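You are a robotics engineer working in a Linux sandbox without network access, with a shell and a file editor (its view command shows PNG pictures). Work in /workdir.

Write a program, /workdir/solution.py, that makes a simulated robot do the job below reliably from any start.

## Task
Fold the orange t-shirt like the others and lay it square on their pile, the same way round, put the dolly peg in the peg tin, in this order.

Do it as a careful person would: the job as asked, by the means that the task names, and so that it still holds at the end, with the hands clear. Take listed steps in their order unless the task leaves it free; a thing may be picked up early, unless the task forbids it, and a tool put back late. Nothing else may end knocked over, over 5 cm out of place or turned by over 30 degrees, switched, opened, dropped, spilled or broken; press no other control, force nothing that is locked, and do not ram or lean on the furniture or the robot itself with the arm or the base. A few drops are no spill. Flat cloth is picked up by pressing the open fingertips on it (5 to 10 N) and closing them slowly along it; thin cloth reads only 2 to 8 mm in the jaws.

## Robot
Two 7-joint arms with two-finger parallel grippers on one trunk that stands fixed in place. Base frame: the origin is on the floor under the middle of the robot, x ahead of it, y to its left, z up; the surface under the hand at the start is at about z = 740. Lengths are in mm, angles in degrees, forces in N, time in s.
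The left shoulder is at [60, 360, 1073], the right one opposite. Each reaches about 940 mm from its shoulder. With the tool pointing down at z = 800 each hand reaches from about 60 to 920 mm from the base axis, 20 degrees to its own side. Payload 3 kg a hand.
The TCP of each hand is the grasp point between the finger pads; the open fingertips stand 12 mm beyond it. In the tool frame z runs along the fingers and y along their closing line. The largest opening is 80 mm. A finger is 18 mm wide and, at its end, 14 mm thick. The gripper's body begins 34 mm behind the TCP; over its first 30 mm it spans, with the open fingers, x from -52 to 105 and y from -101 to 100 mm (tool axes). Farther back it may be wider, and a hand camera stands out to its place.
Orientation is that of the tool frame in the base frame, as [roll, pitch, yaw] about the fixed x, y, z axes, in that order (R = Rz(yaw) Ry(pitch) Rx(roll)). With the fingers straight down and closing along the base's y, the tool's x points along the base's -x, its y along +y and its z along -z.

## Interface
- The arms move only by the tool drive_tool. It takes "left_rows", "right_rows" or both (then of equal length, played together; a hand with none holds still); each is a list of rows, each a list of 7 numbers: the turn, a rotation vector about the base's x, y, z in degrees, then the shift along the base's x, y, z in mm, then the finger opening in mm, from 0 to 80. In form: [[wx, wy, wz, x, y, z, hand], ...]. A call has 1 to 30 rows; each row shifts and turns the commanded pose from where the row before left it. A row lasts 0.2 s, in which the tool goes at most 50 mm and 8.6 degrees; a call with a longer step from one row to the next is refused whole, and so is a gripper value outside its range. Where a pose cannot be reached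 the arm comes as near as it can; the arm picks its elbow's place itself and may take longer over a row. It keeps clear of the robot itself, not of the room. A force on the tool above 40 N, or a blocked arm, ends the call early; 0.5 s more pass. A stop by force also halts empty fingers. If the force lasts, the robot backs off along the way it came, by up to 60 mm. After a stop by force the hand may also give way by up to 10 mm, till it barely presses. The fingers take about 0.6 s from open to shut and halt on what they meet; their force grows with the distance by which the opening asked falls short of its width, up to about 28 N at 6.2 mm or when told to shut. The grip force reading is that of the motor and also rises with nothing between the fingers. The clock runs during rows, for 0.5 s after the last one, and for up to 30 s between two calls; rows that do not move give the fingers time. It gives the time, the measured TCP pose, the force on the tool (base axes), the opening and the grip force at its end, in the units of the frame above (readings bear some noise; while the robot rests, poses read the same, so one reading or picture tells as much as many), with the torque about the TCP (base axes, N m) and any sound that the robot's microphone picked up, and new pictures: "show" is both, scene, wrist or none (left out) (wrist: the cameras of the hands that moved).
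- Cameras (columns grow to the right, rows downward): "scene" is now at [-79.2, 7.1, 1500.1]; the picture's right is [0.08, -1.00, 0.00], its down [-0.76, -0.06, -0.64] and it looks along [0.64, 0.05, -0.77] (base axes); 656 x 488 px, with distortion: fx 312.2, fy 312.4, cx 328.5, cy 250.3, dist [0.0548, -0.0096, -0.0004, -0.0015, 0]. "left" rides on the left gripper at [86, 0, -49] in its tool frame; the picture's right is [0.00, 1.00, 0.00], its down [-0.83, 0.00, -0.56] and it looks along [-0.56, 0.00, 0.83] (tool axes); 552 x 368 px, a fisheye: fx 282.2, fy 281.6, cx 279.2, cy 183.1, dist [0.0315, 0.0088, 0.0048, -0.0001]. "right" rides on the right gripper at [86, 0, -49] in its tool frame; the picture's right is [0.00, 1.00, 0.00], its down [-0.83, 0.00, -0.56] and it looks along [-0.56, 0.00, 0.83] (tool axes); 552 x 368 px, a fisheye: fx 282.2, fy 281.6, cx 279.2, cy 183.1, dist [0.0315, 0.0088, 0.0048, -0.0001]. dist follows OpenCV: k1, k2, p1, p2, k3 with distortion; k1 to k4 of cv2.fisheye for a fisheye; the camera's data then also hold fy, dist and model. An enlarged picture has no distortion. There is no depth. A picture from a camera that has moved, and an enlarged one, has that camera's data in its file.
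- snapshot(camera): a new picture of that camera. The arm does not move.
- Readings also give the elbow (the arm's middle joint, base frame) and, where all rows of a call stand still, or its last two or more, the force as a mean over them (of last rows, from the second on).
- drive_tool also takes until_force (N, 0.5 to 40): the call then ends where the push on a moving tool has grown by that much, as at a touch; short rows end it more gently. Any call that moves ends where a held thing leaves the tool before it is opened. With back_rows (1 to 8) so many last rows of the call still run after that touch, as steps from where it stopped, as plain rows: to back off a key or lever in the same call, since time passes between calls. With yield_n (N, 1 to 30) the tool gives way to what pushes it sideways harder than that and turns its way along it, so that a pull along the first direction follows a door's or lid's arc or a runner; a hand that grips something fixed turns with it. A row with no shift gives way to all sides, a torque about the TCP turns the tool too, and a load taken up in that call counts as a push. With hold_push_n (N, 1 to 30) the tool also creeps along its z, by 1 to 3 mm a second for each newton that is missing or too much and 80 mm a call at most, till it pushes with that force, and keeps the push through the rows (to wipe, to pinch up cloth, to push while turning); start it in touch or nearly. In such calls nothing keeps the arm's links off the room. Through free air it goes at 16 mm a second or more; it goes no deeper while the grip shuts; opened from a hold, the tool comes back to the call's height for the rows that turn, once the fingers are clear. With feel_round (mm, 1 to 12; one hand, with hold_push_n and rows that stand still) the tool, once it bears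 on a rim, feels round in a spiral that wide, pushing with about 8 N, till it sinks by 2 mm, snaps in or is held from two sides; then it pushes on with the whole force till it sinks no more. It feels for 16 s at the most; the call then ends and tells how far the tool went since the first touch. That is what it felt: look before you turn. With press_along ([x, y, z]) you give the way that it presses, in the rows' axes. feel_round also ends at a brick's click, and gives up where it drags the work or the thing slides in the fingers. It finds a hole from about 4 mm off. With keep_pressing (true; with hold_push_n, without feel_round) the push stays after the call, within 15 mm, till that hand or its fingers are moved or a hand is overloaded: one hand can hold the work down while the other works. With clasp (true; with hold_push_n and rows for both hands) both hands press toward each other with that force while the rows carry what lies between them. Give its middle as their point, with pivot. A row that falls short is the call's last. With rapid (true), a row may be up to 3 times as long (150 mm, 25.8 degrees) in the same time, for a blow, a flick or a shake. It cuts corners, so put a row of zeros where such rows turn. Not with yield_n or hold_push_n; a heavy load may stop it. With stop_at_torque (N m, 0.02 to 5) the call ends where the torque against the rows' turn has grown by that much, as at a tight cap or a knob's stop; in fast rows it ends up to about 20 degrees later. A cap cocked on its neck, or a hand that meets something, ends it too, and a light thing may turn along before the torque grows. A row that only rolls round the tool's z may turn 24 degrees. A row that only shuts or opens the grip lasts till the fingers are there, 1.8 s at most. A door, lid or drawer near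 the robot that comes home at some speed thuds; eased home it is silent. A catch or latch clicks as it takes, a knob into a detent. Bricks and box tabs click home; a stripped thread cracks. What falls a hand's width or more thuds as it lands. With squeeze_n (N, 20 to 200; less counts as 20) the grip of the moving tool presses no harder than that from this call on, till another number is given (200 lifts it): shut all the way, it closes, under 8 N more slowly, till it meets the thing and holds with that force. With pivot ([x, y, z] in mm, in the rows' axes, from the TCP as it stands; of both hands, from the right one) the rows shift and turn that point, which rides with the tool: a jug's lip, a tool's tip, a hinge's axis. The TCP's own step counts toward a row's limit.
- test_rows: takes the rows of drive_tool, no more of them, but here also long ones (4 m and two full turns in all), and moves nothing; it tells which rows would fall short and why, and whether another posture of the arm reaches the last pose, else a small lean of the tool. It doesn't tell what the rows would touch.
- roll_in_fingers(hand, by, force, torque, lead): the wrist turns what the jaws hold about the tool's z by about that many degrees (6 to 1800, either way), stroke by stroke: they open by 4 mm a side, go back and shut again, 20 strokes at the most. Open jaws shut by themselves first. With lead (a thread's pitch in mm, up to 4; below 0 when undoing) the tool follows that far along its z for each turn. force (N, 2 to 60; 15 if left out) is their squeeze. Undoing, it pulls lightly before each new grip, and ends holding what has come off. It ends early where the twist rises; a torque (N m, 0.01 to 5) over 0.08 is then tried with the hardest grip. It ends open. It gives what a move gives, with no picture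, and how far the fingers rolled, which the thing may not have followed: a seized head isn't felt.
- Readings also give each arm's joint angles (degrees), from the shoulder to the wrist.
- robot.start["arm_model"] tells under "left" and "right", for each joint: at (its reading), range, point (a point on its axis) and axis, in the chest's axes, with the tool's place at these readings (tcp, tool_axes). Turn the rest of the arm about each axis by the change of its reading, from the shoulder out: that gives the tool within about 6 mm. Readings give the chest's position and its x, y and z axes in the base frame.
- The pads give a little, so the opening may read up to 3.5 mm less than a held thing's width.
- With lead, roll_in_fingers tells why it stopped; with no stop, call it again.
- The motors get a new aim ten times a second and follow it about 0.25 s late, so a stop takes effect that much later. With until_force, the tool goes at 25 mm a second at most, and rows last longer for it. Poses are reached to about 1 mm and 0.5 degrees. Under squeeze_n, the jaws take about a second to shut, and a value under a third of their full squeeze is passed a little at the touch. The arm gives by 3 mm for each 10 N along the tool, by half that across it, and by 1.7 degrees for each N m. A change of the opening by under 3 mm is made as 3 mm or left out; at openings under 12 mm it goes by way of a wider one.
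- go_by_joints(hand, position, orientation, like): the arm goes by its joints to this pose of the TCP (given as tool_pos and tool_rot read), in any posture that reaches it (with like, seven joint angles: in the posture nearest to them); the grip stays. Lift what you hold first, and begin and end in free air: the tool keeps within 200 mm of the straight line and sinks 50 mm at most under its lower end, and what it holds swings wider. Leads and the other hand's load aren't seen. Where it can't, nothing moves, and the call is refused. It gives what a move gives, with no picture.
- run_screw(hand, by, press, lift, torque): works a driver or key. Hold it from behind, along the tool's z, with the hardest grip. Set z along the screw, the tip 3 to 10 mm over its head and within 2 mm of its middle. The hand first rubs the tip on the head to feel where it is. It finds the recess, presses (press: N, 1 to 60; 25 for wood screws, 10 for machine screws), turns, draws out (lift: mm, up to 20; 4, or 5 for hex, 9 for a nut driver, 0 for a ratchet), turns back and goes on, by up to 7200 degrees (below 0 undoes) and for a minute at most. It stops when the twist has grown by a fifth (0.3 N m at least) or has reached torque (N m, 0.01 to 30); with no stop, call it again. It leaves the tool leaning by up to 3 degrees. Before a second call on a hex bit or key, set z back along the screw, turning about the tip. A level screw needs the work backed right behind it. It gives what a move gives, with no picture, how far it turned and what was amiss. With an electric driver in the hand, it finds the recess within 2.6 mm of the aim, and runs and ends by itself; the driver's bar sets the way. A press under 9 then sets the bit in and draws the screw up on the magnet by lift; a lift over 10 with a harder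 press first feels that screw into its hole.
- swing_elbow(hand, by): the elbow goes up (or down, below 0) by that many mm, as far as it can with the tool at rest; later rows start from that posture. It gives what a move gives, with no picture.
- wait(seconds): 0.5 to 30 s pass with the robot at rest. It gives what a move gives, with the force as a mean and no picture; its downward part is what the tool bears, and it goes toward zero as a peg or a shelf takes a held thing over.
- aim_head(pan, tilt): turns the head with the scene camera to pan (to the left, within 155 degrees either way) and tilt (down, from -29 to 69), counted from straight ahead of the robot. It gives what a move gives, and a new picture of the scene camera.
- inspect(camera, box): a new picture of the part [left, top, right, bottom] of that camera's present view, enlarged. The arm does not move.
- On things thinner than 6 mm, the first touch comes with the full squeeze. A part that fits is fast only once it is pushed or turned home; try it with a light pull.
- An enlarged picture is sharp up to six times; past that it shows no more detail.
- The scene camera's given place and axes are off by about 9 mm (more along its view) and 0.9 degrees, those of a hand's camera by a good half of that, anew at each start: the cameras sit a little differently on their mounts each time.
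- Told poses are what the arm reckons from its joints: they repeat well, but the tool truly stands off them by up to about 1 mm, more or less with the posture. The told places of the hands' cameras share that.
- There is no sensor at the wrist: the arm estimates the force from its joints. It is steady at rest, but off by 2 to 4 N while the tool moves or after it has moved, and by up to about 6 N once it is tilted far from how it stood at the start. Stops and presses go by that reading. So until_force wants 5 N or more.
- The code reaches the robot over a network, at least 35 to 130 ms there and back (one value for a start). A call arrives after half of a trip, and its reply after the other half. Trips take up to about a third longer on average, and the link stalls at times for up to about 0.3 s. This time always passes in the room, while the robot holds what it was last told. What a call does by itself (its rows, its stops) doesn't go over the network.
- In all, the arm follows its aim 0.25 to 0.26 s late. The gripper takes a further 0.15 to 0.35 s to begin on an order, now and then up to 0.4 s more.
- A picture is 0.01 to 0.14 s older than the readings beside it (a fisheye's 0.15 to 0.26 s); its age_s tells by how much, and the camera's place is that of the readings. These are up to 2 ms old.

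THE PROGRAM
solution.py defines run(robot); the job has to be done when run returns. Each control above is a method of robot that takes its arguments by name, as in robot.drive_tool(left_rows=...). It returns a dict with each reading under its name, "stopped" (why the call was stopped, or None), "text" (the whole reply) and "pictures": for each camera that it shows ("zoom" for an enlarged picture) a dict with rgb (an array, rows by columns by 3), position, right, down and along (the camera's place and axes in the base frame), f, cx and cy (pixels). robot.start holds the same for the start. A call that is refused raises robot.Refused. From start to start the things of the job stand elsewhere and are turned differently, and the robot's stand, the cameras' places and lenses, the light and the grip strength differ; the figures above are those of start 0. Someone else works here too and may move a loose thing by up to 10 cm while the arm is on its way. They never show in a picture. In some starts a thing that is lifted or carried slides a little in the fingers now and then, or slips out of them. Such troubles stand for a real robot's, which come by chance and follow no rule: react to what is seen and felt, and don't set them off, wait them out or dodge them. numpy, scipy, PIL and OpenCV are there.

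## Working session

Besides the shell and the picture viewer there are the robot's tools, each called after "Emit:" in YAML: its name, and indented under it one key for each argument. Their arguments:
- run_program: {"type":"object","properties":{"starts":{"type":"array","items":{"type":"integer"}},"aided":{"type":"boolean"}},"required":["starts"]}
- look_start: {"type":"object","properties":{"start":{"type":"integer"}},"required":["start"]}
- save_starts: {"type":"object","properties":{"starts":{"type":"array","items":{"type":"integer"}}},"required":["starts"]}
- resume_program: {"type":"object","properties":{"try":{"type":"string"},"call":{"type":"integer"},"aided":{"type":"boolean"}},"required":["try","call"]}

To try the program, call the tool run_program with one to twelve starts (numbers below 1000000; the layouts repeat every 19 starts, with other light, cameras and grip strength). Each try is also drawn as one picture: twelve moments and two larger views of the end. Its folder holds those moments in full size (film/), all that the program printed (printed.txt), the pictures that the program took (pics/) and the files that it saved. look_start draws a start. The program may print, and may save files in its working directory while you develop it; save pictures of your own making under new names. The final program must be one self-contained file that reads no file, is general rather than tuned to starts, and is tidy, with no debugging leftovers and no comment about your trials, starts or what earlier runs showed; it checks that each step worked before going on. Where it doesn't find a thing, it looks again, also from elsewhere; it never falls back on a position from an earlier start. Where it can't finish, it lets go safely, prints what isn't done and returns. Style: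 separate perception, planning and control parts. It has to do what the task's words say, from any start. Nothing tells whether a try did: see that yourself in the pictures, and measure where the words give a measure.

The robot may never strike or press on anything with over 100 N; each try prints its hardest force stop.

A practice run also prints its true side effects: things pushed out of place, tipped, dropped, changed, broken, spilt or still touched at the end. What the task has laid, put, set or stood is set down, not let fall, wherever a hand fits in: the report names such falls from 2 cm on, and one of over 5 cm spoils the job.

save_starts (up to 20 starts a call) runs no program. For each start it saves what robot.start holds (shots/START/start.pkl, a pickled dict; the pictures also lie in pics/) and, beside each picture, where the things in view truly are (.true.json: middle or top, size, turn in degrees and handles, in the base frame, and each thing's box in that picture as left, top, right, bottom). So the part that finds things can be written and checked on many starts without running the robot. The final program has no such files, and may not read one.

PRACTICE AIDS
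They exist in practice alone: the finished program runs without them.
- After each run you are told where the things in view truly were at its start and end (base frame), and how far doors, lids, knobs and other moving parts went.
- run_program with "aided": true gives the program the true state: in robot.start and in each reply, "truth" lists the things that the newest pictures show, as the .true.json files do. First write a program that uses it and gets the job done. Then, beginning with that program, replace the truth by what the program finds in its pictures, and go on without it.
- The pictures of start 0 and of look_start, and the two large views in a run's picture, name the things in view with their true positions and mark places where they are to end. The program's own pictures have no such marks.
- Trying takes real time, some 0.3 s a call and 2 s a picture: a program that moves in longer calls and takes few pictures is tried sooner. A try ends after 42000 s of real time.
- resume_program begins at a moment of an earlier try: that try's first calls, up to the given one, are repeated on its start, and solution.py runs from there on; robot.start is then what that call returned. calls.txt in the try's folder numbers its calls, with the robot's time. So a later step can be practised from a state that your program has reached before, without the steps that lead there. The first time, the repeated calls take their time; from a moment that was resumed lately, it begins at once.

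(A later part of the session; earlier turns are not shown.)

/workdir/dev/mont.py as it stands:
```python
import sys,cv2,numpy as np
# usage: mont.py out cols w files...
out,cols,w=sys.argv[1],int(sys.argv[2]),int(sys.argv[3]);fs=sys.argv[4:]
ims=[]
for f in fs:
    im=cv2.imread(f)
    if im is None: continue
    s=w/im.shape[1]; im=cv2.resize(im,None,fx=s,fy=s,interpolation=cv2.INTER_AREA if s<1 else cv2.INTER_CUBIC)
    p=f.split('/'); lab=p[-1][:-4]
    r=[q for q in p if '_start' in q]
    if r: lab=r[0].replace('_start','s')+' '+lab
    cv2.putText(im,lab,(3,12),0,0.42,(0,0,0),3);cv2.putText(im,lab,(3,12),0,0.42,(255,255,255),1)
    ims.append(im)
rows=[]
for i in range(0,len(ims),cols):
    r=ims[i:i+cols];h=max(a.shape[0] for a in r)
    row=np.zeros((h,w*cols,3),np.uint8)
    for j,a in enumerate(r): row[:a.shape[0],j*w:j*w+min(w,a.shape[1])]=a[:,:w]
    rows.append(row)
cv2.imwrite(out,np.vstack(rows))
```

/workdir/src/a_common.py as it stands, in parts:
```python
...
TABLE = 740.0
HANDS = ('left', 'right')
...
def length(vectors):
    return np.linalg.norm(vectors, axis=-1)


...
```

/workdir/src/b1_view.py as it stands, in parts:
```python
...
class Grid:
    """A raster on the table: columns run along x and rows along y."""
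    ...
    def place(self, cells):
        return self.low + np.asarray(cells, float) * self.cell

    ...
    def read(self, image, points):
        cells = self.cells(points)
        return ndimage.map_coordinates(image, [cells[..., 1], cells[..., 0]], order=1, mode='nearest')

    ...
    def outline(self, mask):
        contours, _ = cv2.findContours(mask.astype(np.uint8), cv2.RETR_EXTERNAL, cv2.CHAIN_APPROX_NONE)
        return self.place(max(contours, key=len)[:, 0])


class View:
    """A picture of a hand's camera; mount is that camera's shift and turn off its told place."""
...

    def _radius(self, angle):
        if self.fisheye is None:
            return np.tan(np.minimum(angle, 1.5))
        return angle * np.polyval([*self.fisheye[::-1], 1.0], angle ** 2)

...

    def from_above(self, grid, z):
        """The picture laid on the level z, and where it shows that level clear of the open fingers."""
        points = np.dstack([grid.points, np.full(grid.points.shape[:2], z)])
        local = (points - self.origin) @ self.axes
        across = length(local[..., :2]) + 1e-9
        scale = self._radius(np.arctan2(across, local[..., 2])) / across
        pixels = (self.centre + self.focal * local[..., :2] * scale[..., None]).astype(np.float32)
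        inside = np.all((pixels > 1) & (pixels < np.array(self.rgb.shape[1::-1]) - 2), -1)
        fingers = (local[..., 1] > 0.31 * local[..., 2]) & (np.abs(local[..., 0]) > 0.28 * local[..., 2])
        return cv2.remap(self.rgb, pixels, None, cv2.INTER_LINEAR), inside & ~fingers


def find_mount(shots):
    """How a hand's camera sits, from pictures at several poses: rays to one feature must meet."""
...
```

Emit:
run_program:
  starts: [2,3,4,6,8,9,10,11,13,15,16,17]
  aided: true

```text
start 2: the program ran to its end; ended at 9 s after 3 calls; force stops 0; side effects: none; picture: runs/019_start2/film.png
truly, at the start (base frame, mm): orange t-shirt middle [596.0, 415.0, 770.0], its own corners (two of the hem, then the upper outer ends) [[568.0, 432.0, 746.0], [556.0, 409.0, 746.0], [604.0, 325.0, 745.0], [508.0, 494.0, 745.0]], the middle of its top edge [614.0, 460.0, 745.0], 25% lying open; dolly peg middle [740.0, 235.0, 748.0], turned -168.0 degrees; peg tin top [815.0, -405.0, 744.0], turned -77.0 degrees; shallow laundry basket middle [582.0, 403.0, 765.0], turned -93.0 degrees; yellow two-by-two brick middle [466.0, 570.0, 752.0], turned 94.0 degrees; blue two-by-two brick middle [583.0, 601.0, 752.0], turned 87.0 degrees; folded green t-shirt middle [545.0, -406.0, 771.0], turned -93.0 degrees; blue two-by-four brick middle [464.0, 646.0, 752.0], turned -91.0 degrees; folded red t-shirt middle [555.0, -405.0, 750.0], turned -95.0 degrees
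truly, at the end (base frame, mm): orange t-shirt middle [596.0, 415.0, 770.0], its own corners (two of the hem, then the upper outer ends) [[568.0, 432.0, 746.0], [556.0, 409.0, 746.0], [604.0, 325.0, 745.0], [508.0, 494.0, 745.0]], the middle of its top edge [614.0, 460.0, 745.0], 25% lying open; dolly peg middle [740.0, 235.0, 748.0], turned -168.0 degrees; peg tin top [815.0, -405.0, 744.0], turned -77.0 degrees
None [0.4, 0.3] None [1.0, 0.3] None [0.2, 0.4]

start 3: the program ran to its end; ended at 9 s after 3 calls; force stops 0; side effects: none; picture: runs/019_start3/film.png
truly, at the start (base frame, mm): orange t-shirt middle [499.0, 87.0, 770.0], its own corners (two of the hem, then the upper outer ends) [[468.0, 99.0, 746.0], [461.0, 74.0, 746.0], [523.0, 0.0, 745.0], [397.0, 148.0, 745.0]], the middle of its top edge [508.0, 134.0, 745.0], 25% lying open; dolly peg middle [774.0, 2.0, 748.0], turned -132.0 degrees; peg tin top [745.0, -639.0, 744.0], turned -110.0 degrees; shallow laundry basket middle [488.0, 73.0, 765.0], turned -82.0 degrees; blue two-by-two brick middle [483.0, 301.0, 752.0], turned 87.0 degrees; clear blue two-by-two brick middle [486.0, 364.0, 752.0], turned -94.0 degrees; red two-by-four brick middle [545.0, 404.0, 752.0], turned 91.0 degrees; black two-by-two brick middle [482.0, 423.0, 752.0], turned 94.0 degrees; yellow two-by-two brick middle [366.0, 270.0, 752.0], turned 94.0 degrees; leaflet middle [774.0, 515.0, 873.0], turned -90.0 degrees
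truly, at the end (base frame, mm): orange t-shirt middle [499.0, 87.0, 770.0], its own corners (two of the hem, then the upper outer ends) [[468.0, 99.0, 746.0], [461.0, 74.0, 746.0], [523.0, 0.0, 745.0], [397.0, 148.0, 745.0]], the middle of its top edge [508.0, 134.0, 745.0], 25% lying open; dolly peg middle [774.0, 2.0, 748.0], turned -132.0 degrees; peg tin top [745.0, -639.0, 744.0], turned -110.0 degrees
None [0.6, 1.0] None [0.5, 1.1] None [1.0, 0.3]

start 4: the program ran to its end; ended at 10 s after 3 calls; force stops 0; side effects: none; picture: runs/019_start4/film.png
truly, at the start (base frame, mm): orange t-shirt middle [424.0, 53.0, 770.0], its own corners (two of the hem, then the upper outer ends) [[396.0, 70.0, 746.0], [385.0, 47.0, 746.0], [434.0, -37.0, 745.0], [335.0, 131.0, 745.0]], the middle of its top edge [441.0, 99.0, 745.0], 25% lying open; dolly peg middle [650.0, -79.0, 748.0], turned -1.0 degrees; peg tin top [698.0, -649.0, 744.0], turned -93.0 degrees; shallow laundry basket middle [411.0, 41.0, 765.0], turned -91.0 degrees; peg tin middle [698.0, -649.0, 755.0], turned -93.0 degrees; blue two-by-two brick middle [433.0, 251.0, 752.0], turned 87.0 degrees; folded green t-shirt middle [401.0, -739.0, 771.0], turned -87.0 degrees; folded red t-shirt middle [412.0, -734.0, 750.0], turned -89.0 degrees; yellow two-by-two brick middle [316.0, 219.0, 752.0], turned 94.0 degrees
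truly, at the end (base frame, mm): orange t-shirt middle [424.0, 53.0, 770.0], its own corners (two of the hem, then the upper outer ends) [[396.0, 70.0, 746.0], [385.0, 47.0, 746.0], [434.0, -37.0, 745.0], [335.0, 131.0, 745.0]], the middle of its top edge [441.0, 99.0, 745.0], 25% lying open; dolly peg middle [650.0, -79.0, 748.0], turned -1.0 degrees; peg tin top [698.0, -649.0, 744.0], turned -93.0 degrees
None [0.5, 0.6] None [0.7, 1.1] None [0.7, 0.7]

start 6: the program ran to its end; ended at 9 s after 3 calls; force stops 0; side effects: none; picture: runs/019_start6/film.png
truly, at the start (base frame, mm): orange t-shirt middle [565.0, 412.0, 770.0], its own corners (two of the hem, then the upper outer ends) [[535.0, 426.0, 746.0], [527.0, 402.0, 746.0], [585.0, 324.0, 745.0], [468.0, 479.0, 745.0]], the middle of its top edge [577.0, 459.0, 745.0], 25% lying open; dolly peg middle [760.0, 419.0, 748.0], turned 105.0 degrees; peg tin top [856.0, -358.0, 744.0], turned -79.0 degrees; shallow laundry basket middle [553.0, 399.0, 765.0], turned -85.0 degrees; yellow two-by-two brick middle [466.0, 569.0, 752.0], turned 94.0 degrees
truly, at the end (base frame, mm): orange t-shirt middle [565.0, 412.0, 770.0], its own corners (two of the hem, then the upper outer ends) [[535.0, 426.0, 746.0], [527.0, 402.0, 746.0], [585.0, 324.0, 745.0], [468.0, 479.0, 745.0]], the middle of its top edge [577.0, 459.0, 745.0], 25% lying open; dolly peg middle [760.0, 419.0, 748.0], turned 105.0 degrees; peg tin top [856.0, -358.0, 744.0], turned -79.0 degrees
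None [0.4, 0.2] None [0.7, 0.2] None [0.9, 0.7]

start 8: the program ran to its end; ended at 9 s after 3 calls; force stops 0; side effects: none; picture: runs/019_start8/film.png
truly, at the start (base frame, mm): orange t-shirt middle [494.0, 347.0, 770.0], its own corners (two of the hem, then the upper outer ends) [[461.0, 349.0, 746.0], [462.0, 323.0, 746.0], [545.0, 273.0, 745.0], [378.0, 373.0, 745.0]], the middle of its top edge [487.0, 395.0, 745.0], 25% lying open; dolly peg middle [754.0, 283.0, 748.0], turned -119.0 degrees; peg tin top [770.0, -360.0, 744.0], turned -61.0 degrees; shallow laundry basket middle [488.0, 330.0, 765.0], turned -63.0 degrees; yellow two-by-two brick middle [366.0, 569.0, 752.0], turned 94.0 degrees; blue two-by-two brick middle [483.0, 601.0, 752.0], turned 87.0 degrees
truly, at the end (base frame, mm): orange t-shirt middle [494.0, 347.0, 770.0], its own corners (two of the hem, then the upper outer ends) [[461.0, 349.0, 746.0], [462.0, 323.0, 746.0], [545.0, 273.0, 745.0], [378.0, 373.0, 745.0]], the middle of its top edge [487.0, 395.0, 745.0], 25% lying open; dolly peg middle [754.0, 283.0, 748.0], turned -119.0 degrees; peg tin top [770.0, -360.0, 744.0], turned -61.0 degrees
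None [0.4, 0.3] None [0.5, 0.8] None [0.7, 0.3]

start 9: the program ran to its end; ended at 10 s after 3 calls; force stops 0; side effects: none; picture: runs/019_start9/film.png
truly, at the start (base frame, mm): orange t-shirt middle [500.0, 490.0, 770.0], its own corners (two of the hem, then the upper outer ends) [[467.0, 490.0, 746.0], [469.0, 464.0, 746.0], [553.0, 417.0, 745.0], [383.0, 512.0, 745.0]], the middle of its top edge [492.0, 537.0, 745.0], 25% lying open; dolly peg middle [718.0, 358.0, 748.0], turned 101.0 degrees; peg tin top [659.0, -276.0, 744.0], turned -54.0 degrees; shallow laundry basket middle [494.0, 472.0, 765.0], turned -61.0 degrees; leaflet middle [936.0, -75.0, 873.0], turned 90.0 degrees; peg tin middle [659.0, -276.0, 755.0], turned -54.0 degrees; yellow two-by-two brick middle [316.0, 669.0, 752.0], turned 94.0 degrees; blue two-by-two brick middle [433.0, 701.0, 752.0], turned 87.0 degrees; folded green t-shirt middle [393.0, -287.0, 771.0], turned -91.0 degrees
truly, at the end (base frame, mm): orange t-shirt middle [500.0, 490.0, 770.0], its own corners (two of the hem, then the upper outer ends) [[467.0, 490.0, 746.0], [469.0, 464.0, 746.0], [553.0, 417.0, 745.0], [383.0, 512.0, 745.0]], the middle of its top edge [492.0, 537.0, 745.0], 25% lying open; dolly peg middle [718.0, 358.0, 748.0], turned 101.0 degrees; peg tin top [659.0, -276.0, 744.0], turned -54.0 degrees
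None [0.4, 0.4] None [0.8, 0.7] None [0.5, 0.4]

start 10: the program ran to its end; ended at 9 s after 3 calls; force stops 0; side effects: none; picture: runs/019_start10/film.png
truly, at the start (base frame, mm): orange t-shirt middle [567.0, 354.0, 770.0], its own corners (two of the hem, then the upper outer ends) [[537.0, 368.0, 746.0], [529.0, 343.0, 746.0], [588.0, 266.0, 745.0], [469.0, 420.0, 745.0]], the middle of its top edge [578.0, 401.0, 745.0], 25% lying open; dolly peg middle [760.0, 307.0, 748.0], turned 47.0 degrees; peg tin top [864.0, -400.0, 744.0], turned -108.0 degrees; shallow laundry basket middle [555.0, 341.0, 765.0], turned -84.0 degrees; yellow two-by-two brick middle [466.0, 569.0, 752.0], turned 94.0 degrees; folded green t-shirt middle [540.0, -413.0, 771.0], turned -89.0 degrees; folded red t-shirt middle [550.0, -409.0, 750.0], turned -91.0 degrees; blue two-by-two brick middle [583.0, 601.0, 752.0], turned 87.0 degrees; blue two-by-four brick middle [464.0, 646.0, 752.0], turned -91.0 degrees
truly, at the end (base frame, mm): orange t-shirt middle [567.0, 354.0, 770.0], its own corners (two of the hem, then the upper outer ends) [[537.0, 368.0, 746.0], [529.0, 343.0, 746.0], [588.0, 266.0, 745.0], [469.0, 420.0, 745.0]], the middle of its top edge [578.0, 401.0, 745.0], 25% lying open; dolly peg middle [760.0, 307.0, 748.0], turned 47.0 degrees; peg tin top [864.0, -400.0, 744.0], turned -108.0 degrees
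None [0.3, 0.6] None [0.6, 0.6] None [0.4, 0.4]

start 11: the program ran to its end; ended at 10 s after 3 calls; force stops 0; side effects: none; picture: runs/019_start11/film.png
truly, at the start (base frame, mm): orange t-shirt middle [556.0, 470.0, 770.0], its own corners (two of the hem, then the upper outer ends) [[532.0, 493.0, 746.0], [516.0, 472.0, 746.0], [545.0, 380.0, 745.0], [486.0, 565.0, 745.0]], the middle of its top edge [582.0, 510.0, 745.0], 25% lying open; dolly peg middle [762.0, 455.0, 748.0], turned -142.0 degrees; peg tin top [744.0, -221.0, 744.0], turned -90.0 degrees; shallow laundry basket middle [540.0, 461.0, 765.0], turned -104.0 degrees; yellow two-by-two brick middle [366.0, 669.0, 752.0], turned 94.0 degrees; peg tin middle [744.0, -221.0, 755.0], turned -90.0 degrees; blue two-by-two brick middle [483.0, 701.0, 752.0], turned 87.0 degrees; blue two-by-four brick middle [364.0, 746.0, 752.0], turned -91.0 degrees; leaflet middle [986.0, -75.0, 873.0], turned 90.0 degrees; clear blue two-by-two brick middle [486.0, 764.0, 752.0], turned -94.0 degrees
truly, at the end (base frame, mm): orange t-shirt middle [556.0, 470.0, 770.0], its own corners (two of the hem, then the upper outer ends) [[532.0, 493.0, 746.0], [516.0, 472.0, 746.0], [545.0, 380.0, 745.0], [486.0, 565.0, 745.0]], the middle of its top edge [582.0, 510.0, 745.0], 25% lying open; dolly peg middle [762.0, 455.0, 748.0], turned -142.0 degrees; peg tin top [744.0, -221.0, 744.0], turned -90.0 degrees
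None [0.9, 0.7] None [0.5, 1.2] None [0.6, 0.6]

start 13: the program ran to its end; ended at 9 s after 3 calls; force stops 0; side effects: none; picture: runs/019_start13/film.png
truly, at the start (base frame, mm): orange t-shirt middle [420.0, 314.0, 770.0], its own corners (two of the hem, then the upper outer ends) [[390.0, 328.0, 746.0], [382.0, 303.0, 746.0], [440.0, 226.0, 745.0], [322.0, 381.0, 745.0]], the middle of its top edge [432.0, 361.0, 745.0], 25% lying open; dolly peg middle [608.0, 197.0, 748.0], turned 19.0 degrees; peg tin top [681.0, -466.0, 744.0], turned -74.0 degrees; shallow laundry basket middle [408.0, 301.0, 765.0], turned -85.0 degrees; blue two-by-two brick middle [433.0, 551.0, 752.0], turned 87.0 degrees; yellow two-by-two brick middle [316.0, 520.0, 752.0], turned 94.0 degrees; clear blue two-by-two brick middle [436.0, 614.0, 752.0], turned -94.0 degrees; red two-by-four brick middle [495.0, 654.0, 752.0], turned 91.0 degrees; blue two-by-four brick middle [314.0, 596.0, 752.0], turned -91.0 degrees; black two-by-two brick middle [432.0, 673.0, 752.0], turned 94.0 degrees
truly, at the end (base frame, mm): orange t-shirt middle [420.0, 314.0, 770.0], its own corners (two of the hem, then the upper outer ends) [[390.0, 328.0, 746.0], [382.0, 303.0, 746.0], [440.0, 226.0, 745.0], [322.0, 381.0, 745.0]], the middle of its top edge [432.0, 361.0, 745.0], 25% lying open; dolly peg middle [608.0, 197.0, 748.0], turned 19.0 degrees; peg tin top [681.0, -466.0, 744.0], turned -74.0 degrees
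None [0.6, 0.9] None [0.9, 1.3] None [0.3, 0.4]

start 15: the program ran to its end; ended at 9 s after 3 calls; force stops 0; side effects: none; picture: runs/019_start15/film.png
truly, at the start (base frame, mm): orange t-shirt middle [542.0, 176.0, 770.0], its own corners (two of the hem, then the upper outer ends) [[513.0, 193.0, 746.0], [503.0, 169.0, 746.0], [554.0, 87.0, 745.0], [450.0, 251.0, 745.0]], the middle of its top edge [558.0, 222.0, 745.0], 25% lying open; dolly peg middle [736.0, 169.0, 748.0], turned 68.0 degrees; peg tin top [693.0, -548.0, 744.0], turned -60.0 degrees; shallow laundry basket middle [529.0, 164.0, 765.0], turned -89.0 degrees; blue two-by-two brick middle [483.0, 401.0, 752.0], turned 87.0 degrees; yellow two-by-two brick middle [366.0, 370.0, 752.0], turned 94.0 degrees; clear blue two-by-two brick middle [486.0, 464.0, 752.0], turned -94.0 degrees; blue two-by-four brick middle [364.0, 446.0, 752.0], turned -91.0 degrees
truly, at the end (base frame, mm): orange t-shirt middle [542.0, 176.0, 770.0], its own corners (two of the hem, then the upper outer ends) [[513.0, 193.0, 746.0], [503.0, 169.0, 746.0], [554.0, 87.0, 745.0], [450.0, 251.0, 745.0]], the middle of its top edge [558.0, 222.0, 745.0], 25% lying open; dolly peg middle [736.0, 169.0, 748.0], turned 68.0 degrees; peg tin top [693.0, -548.0, 744.0], turned -60.0 degrees
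None [0.4, 0.3] None [0.6, 0.7] None [0.3, 0.6]

start 16: the program ran to its end; ended at 9 s after 3 calls; force stops 0; side effects: none; picture: runs/019_start16/film.png
truly, at the start (base frame, mm): orange t-shirt middle [451.0, 109.0, 770.0], its own corners (two of the hem, then the upper outer ends) [[434.0, 137.0, 746.0], [413.0, 121.0, 746.0], [419.0, 25.0, 745.0], [406.0, 219.0, 745.0]], the middle of its top edge [487.0, 142.0, 745.0], 25% lying open; dolly peg middle [722.0, 54.0, 748.0], turned -114.0 degrees; peg tin top [653.0, -534.0, 744.0], turned -114.0 degrees; shallow laundry basket middle [434.0, 104.0, 765.0], turned -118.0 degrees; blue two-by-two brick middle [433.0, 351.0, 752.0], turned 87.0 degrees; clear blue two-by-two brick middle [436.0, 414.0, 752.0], turned -94.0 degrees; red two-by-four brick middle [495.0, 454.0, 752.0], turned 91.0 degrees; yellow two-by-two brick middle [316.0, 320.0, 752.0], turned 94.0 degrees
truly, at the end (base frame, mm): orange t-shirt middle [451.0, 109.0, 770.0], its own corners (two of the hem, then the upper outer ends) [[434.0, 137.0, 746.0], [413.0, 121.0, 746.0], [419.0, 25.0, 745.0], [406.0, 219.0, 745.0]], the middle of its top edge [487.0, 142.0, 745.0], 25% lying open; dolly peg middle [722.0, 54.0, 748.0], turned -114.0 degrees; peg tin top [653.0, -534.0, 744.0], turned -114.0 degrees
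None [0.7, 0.3] None [0.7, 0.6] None [0.7, 0.4]

start 17: the program ran to its end; ended at 9 s after 3 calls; force stops 0; side effects: none; picture: runs/019_start17/film.png
truly, at the start (base frame, mm): orange t-shirt middle [417.0, 445.0, 770.0], its own corners (two of the hem, then the upper outer ends) [[390.0, 463.0, 746.0], [378.0, 440.0, 746.0], [422.0, 355.0, 745.0], [331.0, 526.0, 745.0]], the middle of its top edge [436.0, 489.0, 745.0], 25% lying open; dolly peg middle [681.0, 451.0, 748.0], turned -121.0 degrees; peg tin top [669.0, -223.0, 744.0], turned -60.0 degrees; shallow laundry basket middle [403.0, 433.0, 765.0], turned -94.0 degrees; blue two-by-two brick middle [433.0, 701.0, 752.0], turned 87.0 degrees; yellow two-by-two brick middle [316.0, 669.0, 752.0], turned 94.0 degrees; clear blue two-by-two brick middle [436.0, 764.0, 752.0], turned -94.0 degrees; blue two-by-four brick middle [314.0, 746.0, 752.0], turned -91.0 degrees; red two-by-four brick middle [496.0, 804.0, 752.0], turned 91.0 degrees; yellow two-by-two brick middle [376.0, 821.0, 752.0], turned -92.0 degrees; black two-by-two brick middle [432.0, 823.0, 752.0], turned 94.0 degrees; yellow two-by-two brick middle [314.0, 820.0, 752.0], turned 86.0 degrees; peg tin middle [669.0, -223.0, 755.0], turned -60.0 degrees
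truly, at the end (base frame, mm): orange t-shirt middle [417.0, 445.0, 770.0], its own corners (two of the hem, then the upper outer ends) [[390.0, 463.0, 746.0], [378.0, 440.0, 746.0], [422.0, 355.0, 745.0], [331.0, 526.0, 745.0]], the middle of its top edge [436.0, 489.0, 745.0], 25% lying open; dolly peg middle [681.0, 451.0, 748.0], turned -121.0 degrees; peg tin top [669.0, -223.0, 744.0], turned -60.0 degrees
None [0.7, 0.3] None [0.9, 0.4] None [0.7, 1.3]
```

```bash
cd /workdir && cat > dev/s1.py <<'E'
import pickle,glob,time
exec(open('src/a_common.py').read()+open('src/b1_view.py').read())
np.set_printoptions(precision=2,suppress=True,linewidth=150)
ims=[]
for d in sorted(glob.glob('runs/019_*'),key=lambda s:int(s.split('start')[1])):
    shots=pickle.load(open(d+'/shots.pkl','rb'))
    t=time.time()
    M={h:find_mount(shots[h]) for h in HANDS}
    M2={h:find_mount(shots[h][1:]) for h in HANDS}
    print(d,M['right'],M2['right']-M['right'],M['left'],round(time.time()-t,1))
    pickle.dump(M,open(d+'/mount.pkl','wb'))
    g=Grid((150,-950),(1050,750),3)
    st=[]
    for h in HANDS:
        for p,q in shots[h][1:]:
            im,ok=View(p,q,M[h]).from_above(g,TABLE)
            st.append(np.where(ok[...,None],im,np.nan))
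    im=np.nan_to_num(np.nanmedian(st,0)).astype(np.uint8)
    ims.append(im.transpose(1,0,2)[::-1,::-1,::-1])
cv2.imwrite('pics/a.png',np.vstack([np.hstack(ims[i:i+3]) for i in range(0,12,3)]))
E
python dev/s1.py 2>&1 | grep -v Warn; python dev/mont.py pics/b.png 4 400 runs/019_start3/pics/*right.png runs/019_start3/pics/*left.png
```

```text
  im=np.nan_to_num(np.nanmedian(st,0)).astype(np.uint8)
runs/019_start2 [-1.57 -1.29 -5.01  0.07 -0.24 -0.06] [ 3.17 -2.19  5.62 -0.28 -0.02  0.21] [-4.2   4.35 11.87 -0.12  0.02 -0.4 ] 1.0
runs/019_start3 [-1.12  1.1   0.47 -0.08  0.07 -0.62] [ 0.92  0.57 -0.59 -0.29 -0.01  0.6 ] [-5.75  2.91  6.91  0.27  0.13 -0.37] 0.9
runs/019_start4 [-8.33 -3.36  6.89 -0.02 -0.08  0.63] [ 5.29 -1.11 -7.94  0.26 -0.15 -0.55] [-5.42  5.27  1.44  0.3   0.38 -0.09] 1.0
runs/019_start6 [ 0.53 -0.62  1.25  0.08 -0.37 -0.41] [-0.21  2.51 -1.05 -0.15 -0.06  0.51] [-4.37 -0.09  5.45  0.66  0.1  -0.22] 0.9
runs/019_start8 [-2.5  -3.52 -1.68 -0.27  0.41 -0.02] [-0.29  0.09  0.63  0.01 -0.02 -0.01] [ 7.5  -0.57 -4.44  0.02 -0.28  0.72] 0.7
runs/019_start9 [-1.4  -0.44 -1.79 -0.63 -0.22 -0.01] [ 0.18 -1.7   1.38  0.22  0.01 -0.59] [-0.6  -3.32  0.13  0.03  0.22 -0.14] 0.9
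runs/019_start10 [-2.39  0.7  -4.83  0.19 -0.23 -0.04] [-2.13 -0.59  3.16  0.09  0.04 -0.22] [ 2.79  7.27  2.26 -0.28  0.06 -0.12] 0.9
runs/019_start11 [-2.56  0.39 -0.56  0.18 -0.14 -0.15] [ 8.18 -7.47  2.15 -0.53  0.12  0.18] [ 1.21 -0.16 -5.37  0.15 -0.24  0.05] 0.7
runs/019_start13 [-5.02 -0.43  5.18 -0.21  0.31  0.06] [ 2.85 -0.13 -6.06  0.04 -0.03 -0.07] [-2.04  5.27  3.44 -0.16 -0.38 -0.44] 0.8
runs/019_start15 [ 1.45  0.52  0.33 -0.11  0.05 -0.26] [ 0.51  0.18  0.32  0.01 -0.06  0.  ] [ 1.01  2.58  4.07  0.04 -0.5   0.29] 0.8
runs/019_start16 [-4.92  1.35  3.11  0.04  0.26 -0.41] [-1.43  0.54 -4.8  -0.29  0.35  0.58] [-4.28  6.13 -2.11  0.61  0.98 -0.2 ] 1.0
runs/019_start17 [-4.83 -4.06  3.71 -0.5  -0.43 -0.16] [ 2.38  0.76 -4.65 -0.08 -0.02  0.22] [-4.23 -0.43  3.17  0.24  0.29  0.18] 0.9
```

View /workdir/pics/a.png

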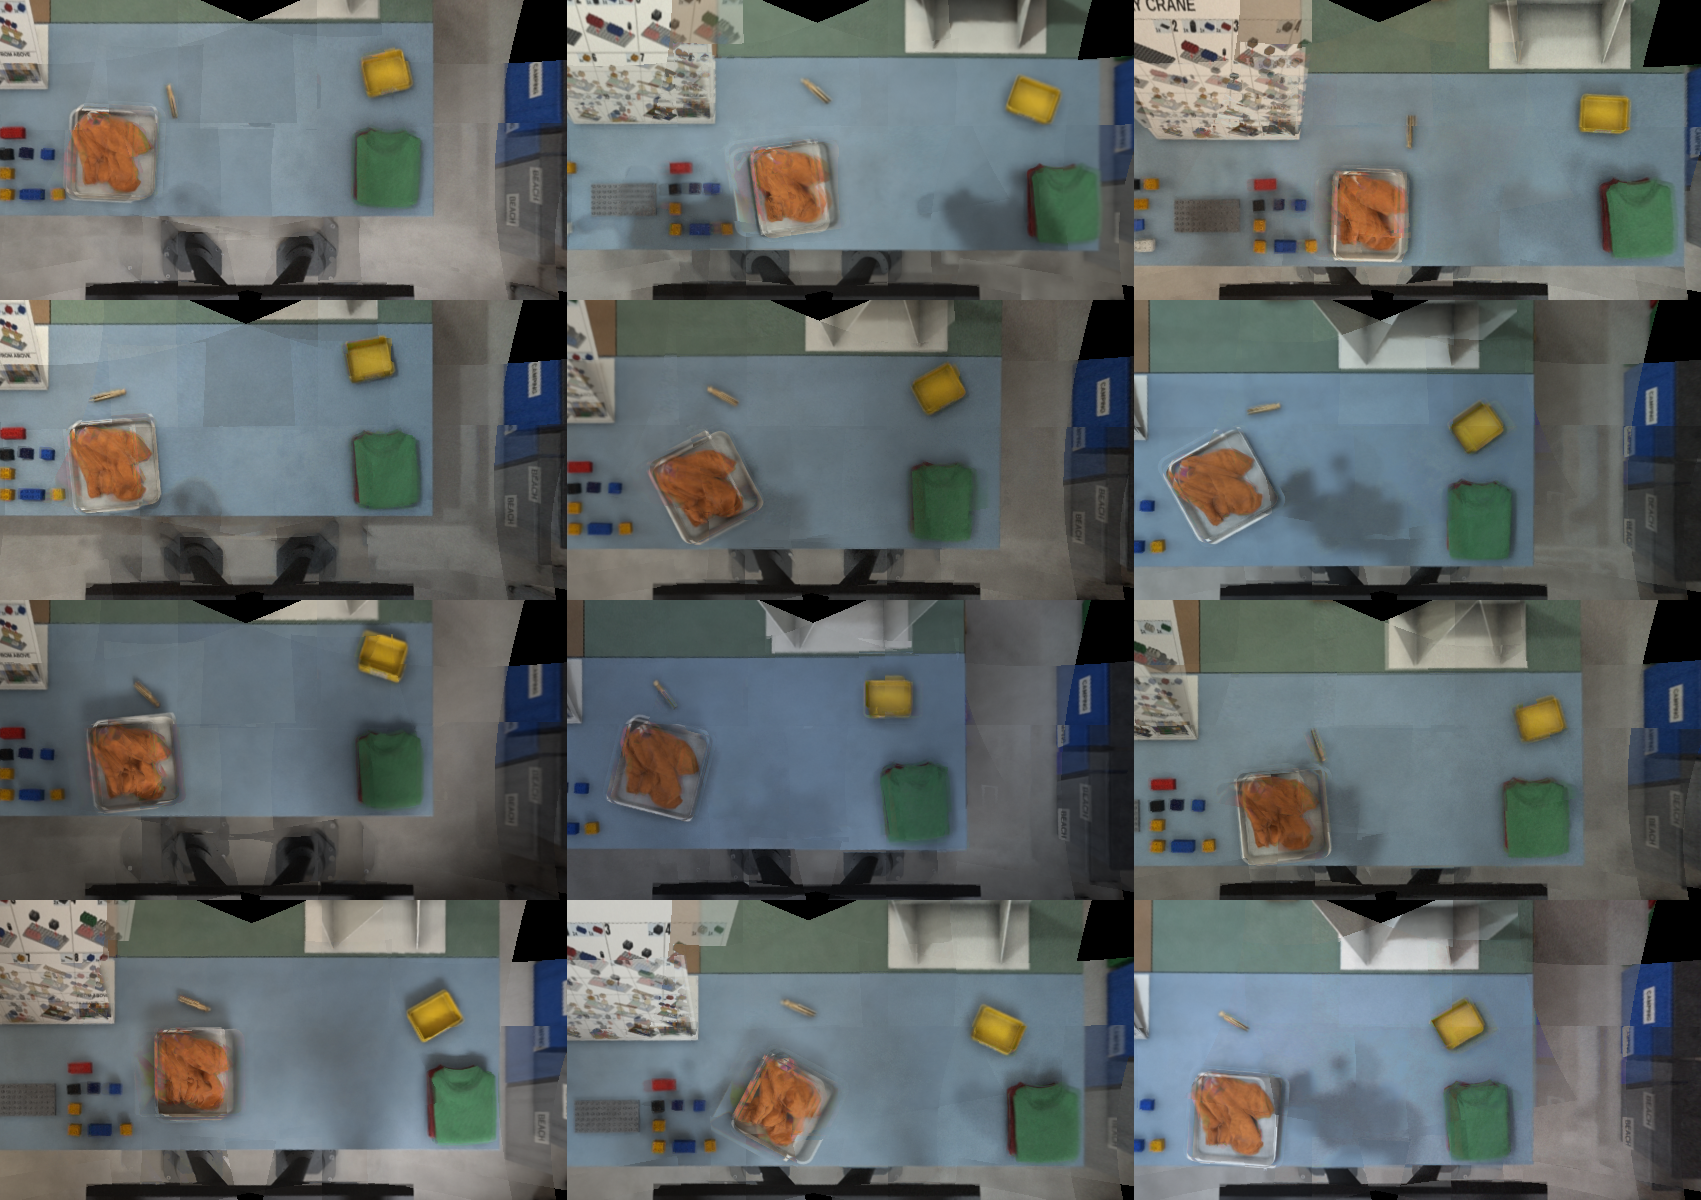

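View /workdir/pics/b.png

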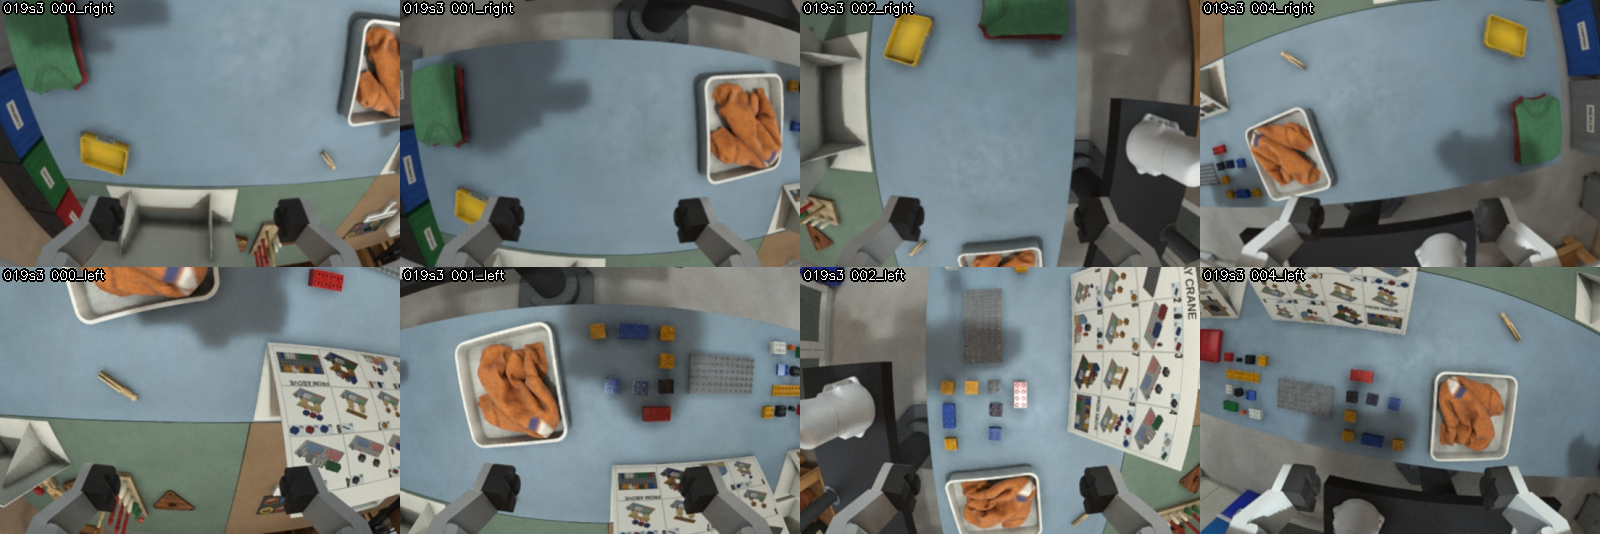

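```bash
cd /workdir && cat > dev/s2.py <<'E'
import pickle,glob,time,json
exec(open('src/a_common.py').read()+open('src/b1_view.py').read())
np.set_printoptions(precision=2,suppress=True,linewidth=170)
def tint(rgb):
    l=np.log(cv2.GaussianBlur(rgb.astype(np.float32),(0,0),.8)+6)
    return np.stack([l[...,0]-l[...,2],l[...,1]-(l[...,0]+l[...,2])/2],-1)
E0=[];E1=[]
for d in sorted(glob.glob('runs/019_*'),key=lambda s:int(s.split('start')[1])):
    s=int(d.split('start')[1])
    T={}
    for x in json.load(open(glob.glob(f'shots/{s}/pics/*scene*.true.json')[0]))['things']: T[x['name']]=np.array(x.get('centre',x.get('top')))[:2]
    shots=pickle.load(open(d+'/shots.pkl','rb')); M=pickle.load(open(d+'/mount.pkl','rb'))
    out=[]
    for h in HANDS:
        p,q=shots[h][3]
        g=Grid((300,-500),(750,400),4); im,ok=View(p,q,M[h]).from_above(g,TABLE); t0=np.median(tint(im)[ok],0)
        def at(c,z,r):
            g=Grid(c-r,c+r,1); im,ok=View(p,q,M[h]).from_above(g,z); return np.median(tint(im).reshape(-1,2),0)-t0
        if h=='left': out+=['t',t0,'or',at(T['orange t-shirt'],800,30),'peg',at(T['dolly peg'],750,5)]
        else:
            out+=['tin',at(T['peg tin'],750,25),'gt',at(np.array([1000,100.]),740,20),'fl',at(np.array([225,-300.]),740,10)]
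            g=Grid((250,-850),(650,-200),2); im,ok=View(p,q,M[h]).from_above(g,780); t=tint(im)-t0; out+=['pile',np.median(t[(t[...,1]>.25)&ok],0)]
            for p,q in shots[h][1:]:
                for m,E in ((np.zeros(6),E0),(M[h],E1)):
                    g=Grid(T['peg tin']-100,T['peg tin']+100,1); im,ok=View(p,q,m).from_above(g,756); t=tint(im)-t0
                    if ok.all():
                        r=cv2.minAreaRect(g.outline((t[...,0]>.9)&(t[...,1]>.15)).astype(np.float32)); E.append(np.array(r[0])-T['peg tin'])
    print(s,*out)
print(length(np.array(E0)).round(),length(np.array(E1)).round(),sep='\n')
E
python dev/s2.py
```

```text
2 t [-0.18  0.02] or [ 1.3  -0.01] peg [0.62 0.03] tin [1.55 0.45] gt [0.2 0.1] fl [ 0.22 -0.02] pile [0.07 0.36]
3 t [-0.2   0.04] or [ 1.24 -0.03] peg [0.68 0.05] tin [1.61 0.48] gt [0.2  0.11] fl [ 0.26 -0.01] pile [0.06 0.35]
4 t [-0.07  0.03] or [ 1.25 -0.02] peg [0.61 0.04] tin [1.67 0.5 ] gt [0.23 0.1 ] fl [ 0.23 -0.01] pile [0.06 0.34]
6 t [-0.17  0.03] or [ 1.3  -0.01] peg [0.62 0.04] tin [1.36 0.37] gt [0.19 0.1 ] fl [ 0.25 -0.02] pile [0.05 0.37]
8 t [-0.18  0.03] or [ 1.29 -0.01] peg [0.63 0.04] tin [1.65 0.46] gt [0.22 0.1 ] fl [ 0.28 -0.01] pile [0.08 0.36]
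9 t [-0.35  0.04] or [ 1.29 -0.01] peg [0.61 0.03] tin [1.26 0.31] gt [0.37 0.01] fl [ 0.35 -0.02] pile [0.07 0.36]
10 t [-0.17  0.03] or [ 1.31 -0.01] peg [0.68 0.05] tin [1.46 0.39] gt [0.21 0.1 ] fl [ 0.31 -0.01] pile [0.08 0.36]
11 t [-0.35 -0.  ] or [ 1.32 -0.01] peg [0.64 0.03] tin [1.2  0.25] gt [0.36 0.01] fl [ 0.32 -0.01] pile [0.08 0.36]
13 t [-0.2   0.04] or [ 1.3  -0.01] peg [0.65 0.05] tin [1.42 0.39] gt [0.21 0.1 ] fl [ 0.25 -0.02] pile [0.07 0.36]
15 t [-0.15  0.01] or [ 1.28 -0.02] peg [0.68 0.05] tin [1.84 0.56] gt [0.24 0.11] fl [ 0.23 -0.02] pile [0.04 0.35]
16 t [-0.21  0.02] or [ 1.31 -0.02] peg [0.64 0.04] tin [1.66 0.5 ] gt [0.23 0.11] fl [ 0.22 -0.02] pile [0.06 0.35]
17 t [-0.34  0.01] or [ 1.24 -0.02] peg [0.56 0.02] tin [1.08 0.24] gt [0.33 0.02] fl [ 0.3  -0.02] pile [0.06 0.36]
[ 7.  7.  6. 22.  6.  7.  4.  5.  5.  9. 11.  2.  5.  2.  6.  5.  9.]
[4. 5. 5. 4. 8. 4. 2. 7. 8. 8. 1. 4. 3. 2. 5. 2.]
```

```bash
cd /workdir && cat > dev/s3.py <<'E'
import pickle,glob,time,json
exec(open('src/a_common.py').read()+open('src/b1_view.py').read())
np.set_printoptions(precision=2,suppress=True,linewidth=170)
def tint(rgb):
    l=np.log(cv2.GaussianBlur(rgb.astype(np.float32),(0,0),.8)+6)
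    return np.stack([l[...,0]-l[...,2],l[...,1]-(l[...,0]+l[...,2])/2],-1)
def detail(rgb):
    grey = np.log(rgb.mean(-1) + 6.0)
    return np.clip(128 + 300 * (cv2.GaussianBlur(grey, (0, 0), 1) - cv2.GaussianBlur(grey, (0, 0), 5)), 0, 255).astype(np.uint8)

def find_mount2(shots):
    grid = Grid((200, -1000), (1100, 1000), 2.0)
    told = [View(picture, pose, np.zeros(6)) for picture, pose in shots]
    maps = [view.from_above(grid, TABLE + 10) for view in told]
    maps = [(detail(rgb), ndimage.minimum_filter(seen, 25)) for rgb, seen in maps]
    pairs = []
    for i, j in itertools.combinations(range(len(shots)), 2):
        first = cv2.goodFeaturesToTrack(maps[i][0], 400, 0.02, 6, mask=(maps[i][1] & maps[j][1]).astype(np.uint8), blockSize=7)
        if first is None: continue
        second, _, _ = cv2.calcOpticalFlowPyrLK(maps[i][0], maps[j][0], first, None, winSize=(15, 15), maxLevel=2)
        alike = np.array([cv2.matchTemplate(cv2.getRectSubPix(maps[i][0], (15, 15), a), cv2.getRectSubPix(maps[j][0], (15, 15), b), cv2.TM_CCOEFF_NORMED)[0, 0] for a, b in zip(first[:, 0], second[:, 0])]) > NCC
        rays = []
        for k, cells in ((i, first), (j, second)):
            ray = np.column_stack([grid.place(cells[alike, 0]), np.full(alike.sum(), TABLE + 10)]) - told[k].origin
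            rays.append(ray / length(ray)[:, None] @ told[k].axes)
        pairs.append((i, j, *rays))
    def misses(mount):
        views = [View(picture, pose, mount) for picture, pose in shots]
        gaps = [np.zeros(0)]
        for i, j, first, second in pairs:
            base = views[j].origin - views[i].origin
            a, b = first @ views[i].axes.T, second @ views[j].axes.T
            spread = np.hypot(length(np.cross(a, base)), length(np.cross(b, base)))
            gaps.append(views[i].focal[0] * (np.cross(a, b) @ base) / (spread + 1e-6))
        return np.concatenate(gaps)
    mount, usual = np.zeros(6), np.array([3.0, 3.0, 3.0, 0.3, 0.3, 0.3])
    for limit in (10.0, 2.0, 1.0):
        good = np.abs(misses(mount)) < limit
        mount = optimize.least_squares(lambda m: np.r_[misses(m)[good] / 0.4, m / usual], mount, loss='soft_l1', x_scale=usual).x
    global info; info=(len(good),int(good.sum()),round(float(misses(mount)[good].std()),2))
    return mount
NCC=.85
E=[[],[],[]]
for d in sorted(glob.glob('runs/019_*'),key=lambda s:int(s.split('start')[1])):
    s=int(d.split('start')[1])
    T={}
    for x in json.load(open(glob.glob(f'shots/{s}/pics/*scene*.true.json')[0]))['things']: T[x['name']]=np.array(x.get('centre',x.get('top')))[:2]
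    shots=pickle.load(open(d+'/shots.pkl','rb')); M=pickle.load(open(d+'/mount.pkl','rb'))
    for h in HANDS:
        m2=find_mount2(shots[h][1:]); m=find_mount2(shots[h])
        if h=='right': print(s,h,m,m2-m,info)
        for p,q in shots[h][1:]:
            c=T['dolly peg']
            if length(c-p['position'][:2])>650: continue
            es=[]
            for mm in (np.zeros(6),M[h],m):
                g=Grid(c-62,c+62,1); im,ok=View(p,q,mm).from_above(g,748); t=tint(im); t-=np.median(t.reshape(-1,2),0)
                if ok.all() and (t[...,0]>.3).any():
                    r=cv2.minAreaRect(g.outline(t[...,0]>.3).astype(np.float32))
                    if 92<max(r[1])<108 and min(r[1])<28: es.append(np.array(r[0])-c)
            if len(es)==3:
                for a,b in zip(E,es): a.append(b)
for e in E: print(length(np.array(e)).round().astype(int),length(np.array(e)).mean())
E
python dev/s3.py
```

```text
2 right [-1.55 -2.79 -1.21  0.01 -0.4  -0.03] [-3.6  -0.4  -0.11 -0.19  0.37  0.2 ] (166, 95, 0.41)
3 right [-0.03  0.04  0.1  -0.01  0.08 -0.85] [-1.01 -1.65 -0.35  0.2   0.22 -0.5 ] (211, 153, 0.43)
4 right [-7.39 -3.43  8.31  0.04 -0.26  0.49] [ 2.98 -1.9  -9.31  0.13  0.11 -0.5 ] (217, 131, 0.41)
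6 right [ 0.66  0.32 -1.55  0.13 -0.18 -0.4 ] [-2.34  1.83  0.9  -0.23  0.15  0.59] (166, 103, 0.43)
8 right [ 0.53  1.64 -3.54  0.1   0.08 -0.16] [-3.45  0.46  2.51 -0.18  0.15  0.32] (116, 88, 0.39)
9 right [-1.71  0.91 -1.64 -0.46 -0.15  0.05] [-0.9   0.31  0.67  0.13  0.09 -0.12] (128, 81, 0.35)
10 right [-2.49  0.85 -6.99  0.24 -0.1  -0.02] [-3.27 -0.29  5.32  0.02  0.06 -0.08] (90, 78, 0.4)
11 right [-0.69  0.2   1.96 -0.13 -0.24 -0.08] [-0.93 -0.7  -2.49 -0.24  0.21  0.18] (74, 52, 0.43)
13 right [-2.34  1.42 11.43 -0.65  0.12  0.94] [  5.79   0.16 -10.36   0.11  -0.07  -0.1 ] (163, 106, 0.44)
15 right [ 1.32  1.32  0.38 -0.05  0.09 -0.22] [-0.56 -0.66 -0.14 -0.01  0.05 -0.08] (270, 221, 0.35)
16 right [-5.86  0.75  4.49  0.09  0.48 -0.44] [ 3.72 -0.84 -5.23  0.03 -0.12 -0.17] (282, 210, 0.36)
17 right [-3.83 -2.8   3.36 -0.33 -0.38 -0.35] [-16.99 -10.26  -4.85  -1.45   2.06   0.26] (161, 92, 0.4)
[15  5  7  4  8  4  5  9  8  7  6  2  6  7  3 10  9 12  5  4  4  9 21  3  1  5  9  9  4] 6.974164105673678
[ 2  3  5  0  3  4  1  1  2  1  3  5  8  3  2  1  1  1  6  1  1  1 12  2  3  2  2  4  2] 2.8085924472363963
[3 2 2 2 4 3 1 1 2 3 3 3 6 2 2 1 1 1 9 3 3 1 4 2 2 1 3 3 3] 2.6633462324879313
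```

```bash
cd /workdir && python - <<'E'
s=open('src/b1_view.py').read()
i=s.index('    def _radius'); j=s.index('    def from_above')
s=s[:i]+s[j:]
s=s.replace("""        scale = self._radius(np.arctan2(across, local[..., 2])) / across
        pixels = (self.centre + self.focal * local[..., :2] * scale[..., None]).astype(np.float32)
""","""        angle = np.minimum(np.arctan2(across, local[..., 2]), 1.5)
        radius = np.tan(angle) if self.fisheye is None else angle * np.polyval([*self.fisheye[::-1], 1], angle ** 2)
        pixels = (self.centre + self.focal * local[..., :2] * (radius / across)[..., None]).astype(np.float32)
""")
s=s[:s.index('\n\ndef find_mount')]+'''
    def bearings(self, points, z):
        rays = np.column_stack([points, np.full(len(points), z)]) - self.origin
        return rays / length(rays)[:, None] @ self.axes


def common_features(views):
    """For each two views, the bearings of the small features that both of them show."""
    grid, z, patch = Grid((200, -1000), (1100, 1000), 2.0), TABLE + 10, (15, 15)
    details, usable = [], []
    for view in views:
        rgb, seen = view.from_above(grid, z)
        grey = np.log(rgb.mean(-1) + 6)
        fine = cv2.GaussianBlur(grey, (0, 0), 1) - cv2.GaussianBlur(grey, (0, 0), 5)
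        details.append(np.clip(128 + 300 * fine, 0, 255).astype(np.uint8))
        usable.append(ndimage.minimum_filter(seen, 25))
    for i, j in itertools.combinations(range(len(views)), 2):
        mask = (usable[i] & usable[j]).astype(np.uint8)
        first = cv2.goodFeaturesToTrack(details[i], 400, 0.02, 6, mask=mask, blockSize=7)
        if first is None:
            continue
        second = cv2.calcOpticalFlowPyrLK(details[i], details[j], first, None, winSize=patch, maxLevel=2)[0]
        alike = [cv2.matchTemplate(cv2.getRectSubPix(details[i], patch, a), cv2.getRectSubPix(details[j], patch, b),
                                   cv2.TM_CCOEFF_NORMED)[0, 0] > 0.85 for a, b in zip(first[:, 0], second[:, 0])]
        yield (i, j, views[i].bearings(grid.place(first[alike, 0]), z),
               views[j].bearings(grid.place(second[alike, 0]), z))


def find_mount(shots):
    """How a hand's camera sits, from pictures at several poses: the rays to one feature must meet."""
    mount, usual = np.zeros(6), np.array([3.0, 3.0, 3.0, 0.3, 0.3, 0.3])
    pairs = list(common_features([View(picture, pose, mount) for picture, pose in shots]))

    def misses(trial):
        views = [View(picture, pose, trial) for picture, pose in shots]
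        pixels = [np.zeros(0)]
        for i, j, first, second in pairs:
            base = views[j].origin - views[i].origin
            a, b = first @ views[i].axes.T, second @ views[j].axes.T
            spread = np.hypot(length(np.cross(a, base)), length(np.cross(b, base)))
            pixels.append(views[i].focal[0] * (np.cross(a, b) @ base) / (spread + 1e-6))
        return np.concatenate(pixels)

    for limit in (10.0, 2.0, 1.0):
        good = np.abs(misses(mount)) < limit
        mount = optimize.least_squares(lambda m: np.r_[misses(m)[good] / 0.5, m / usual], mount,
                                       loss='soft_l1', x_scale=usual).x
    return mount


def tint(rgb):
    """Two colour values that do not depend on brightness: warmth and greenness."""
    level = np.log(cv2.GaussianBlur(rgb.astype(np.float32), (0, 0), 0.8) + 6)
    return np.stack([level[..., 0] - level[..., 2], level[..., 1] - (level[..., 0] + level[..., 2]) / 2], -1)


def find_table_tint(views):
    """The table's colour as this camera shows it; all other colours are judged against it."""
    grid = Grid((350, -500), (800, 500), 5.0)
    pictures = [view.from_above(grid, TABLE) for view in views]
    tints = np.concatenate([tint(rgb)[seen] for rgb, seen in pictures])
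    usual = np.median(tints, 0)
    return np.median(tints[length(tints - usual) < 0.12], 0)


'''
open('src/b1_view.py','w').write(s)
E
cat > dev/s4.py <<'E'
import pickle,glob,time,json
exec(open('src/a_common.py').read()+open('src/b1_view.py').read())
ims=[]
for d in sorted(glob.glob('runs/019_*'),key=lambda s:int(s.split('start')[1])):
    shots=pickle.load(open(d+'/shots.pkl','rb'))
    M={h:find_mount(shots[h]) for h in HANDS}
    pickle.dump(M,open(d+'/mount.pkl','wb'))
    g=Grid((150,-950),(1050,750),4)
    h='right'
    V=[View(p,q,M[h]) for p,q in shots[h]]
    t0=find_table_tint(V)
    for v in (V[1],V[3]):
        im,ok=v.from_above(g,TABLE); t=tint(im)-t0
        o=np.clip(np.dstack([128-600*t[...,0],128+1200*t[...,1],128+600*t[...,0]]),0,255).astype(np.uint8); o[~ok]=0
        ims.append(o.transpose(1,0,2)[::-1,::-1])
cv2.imwrite('pics/a.png',np.vstack([np.hstack(ims[i:i+4]) for i in range(0,24,4)]))
E
python dev/s4.py
```

```text
(no output)
```

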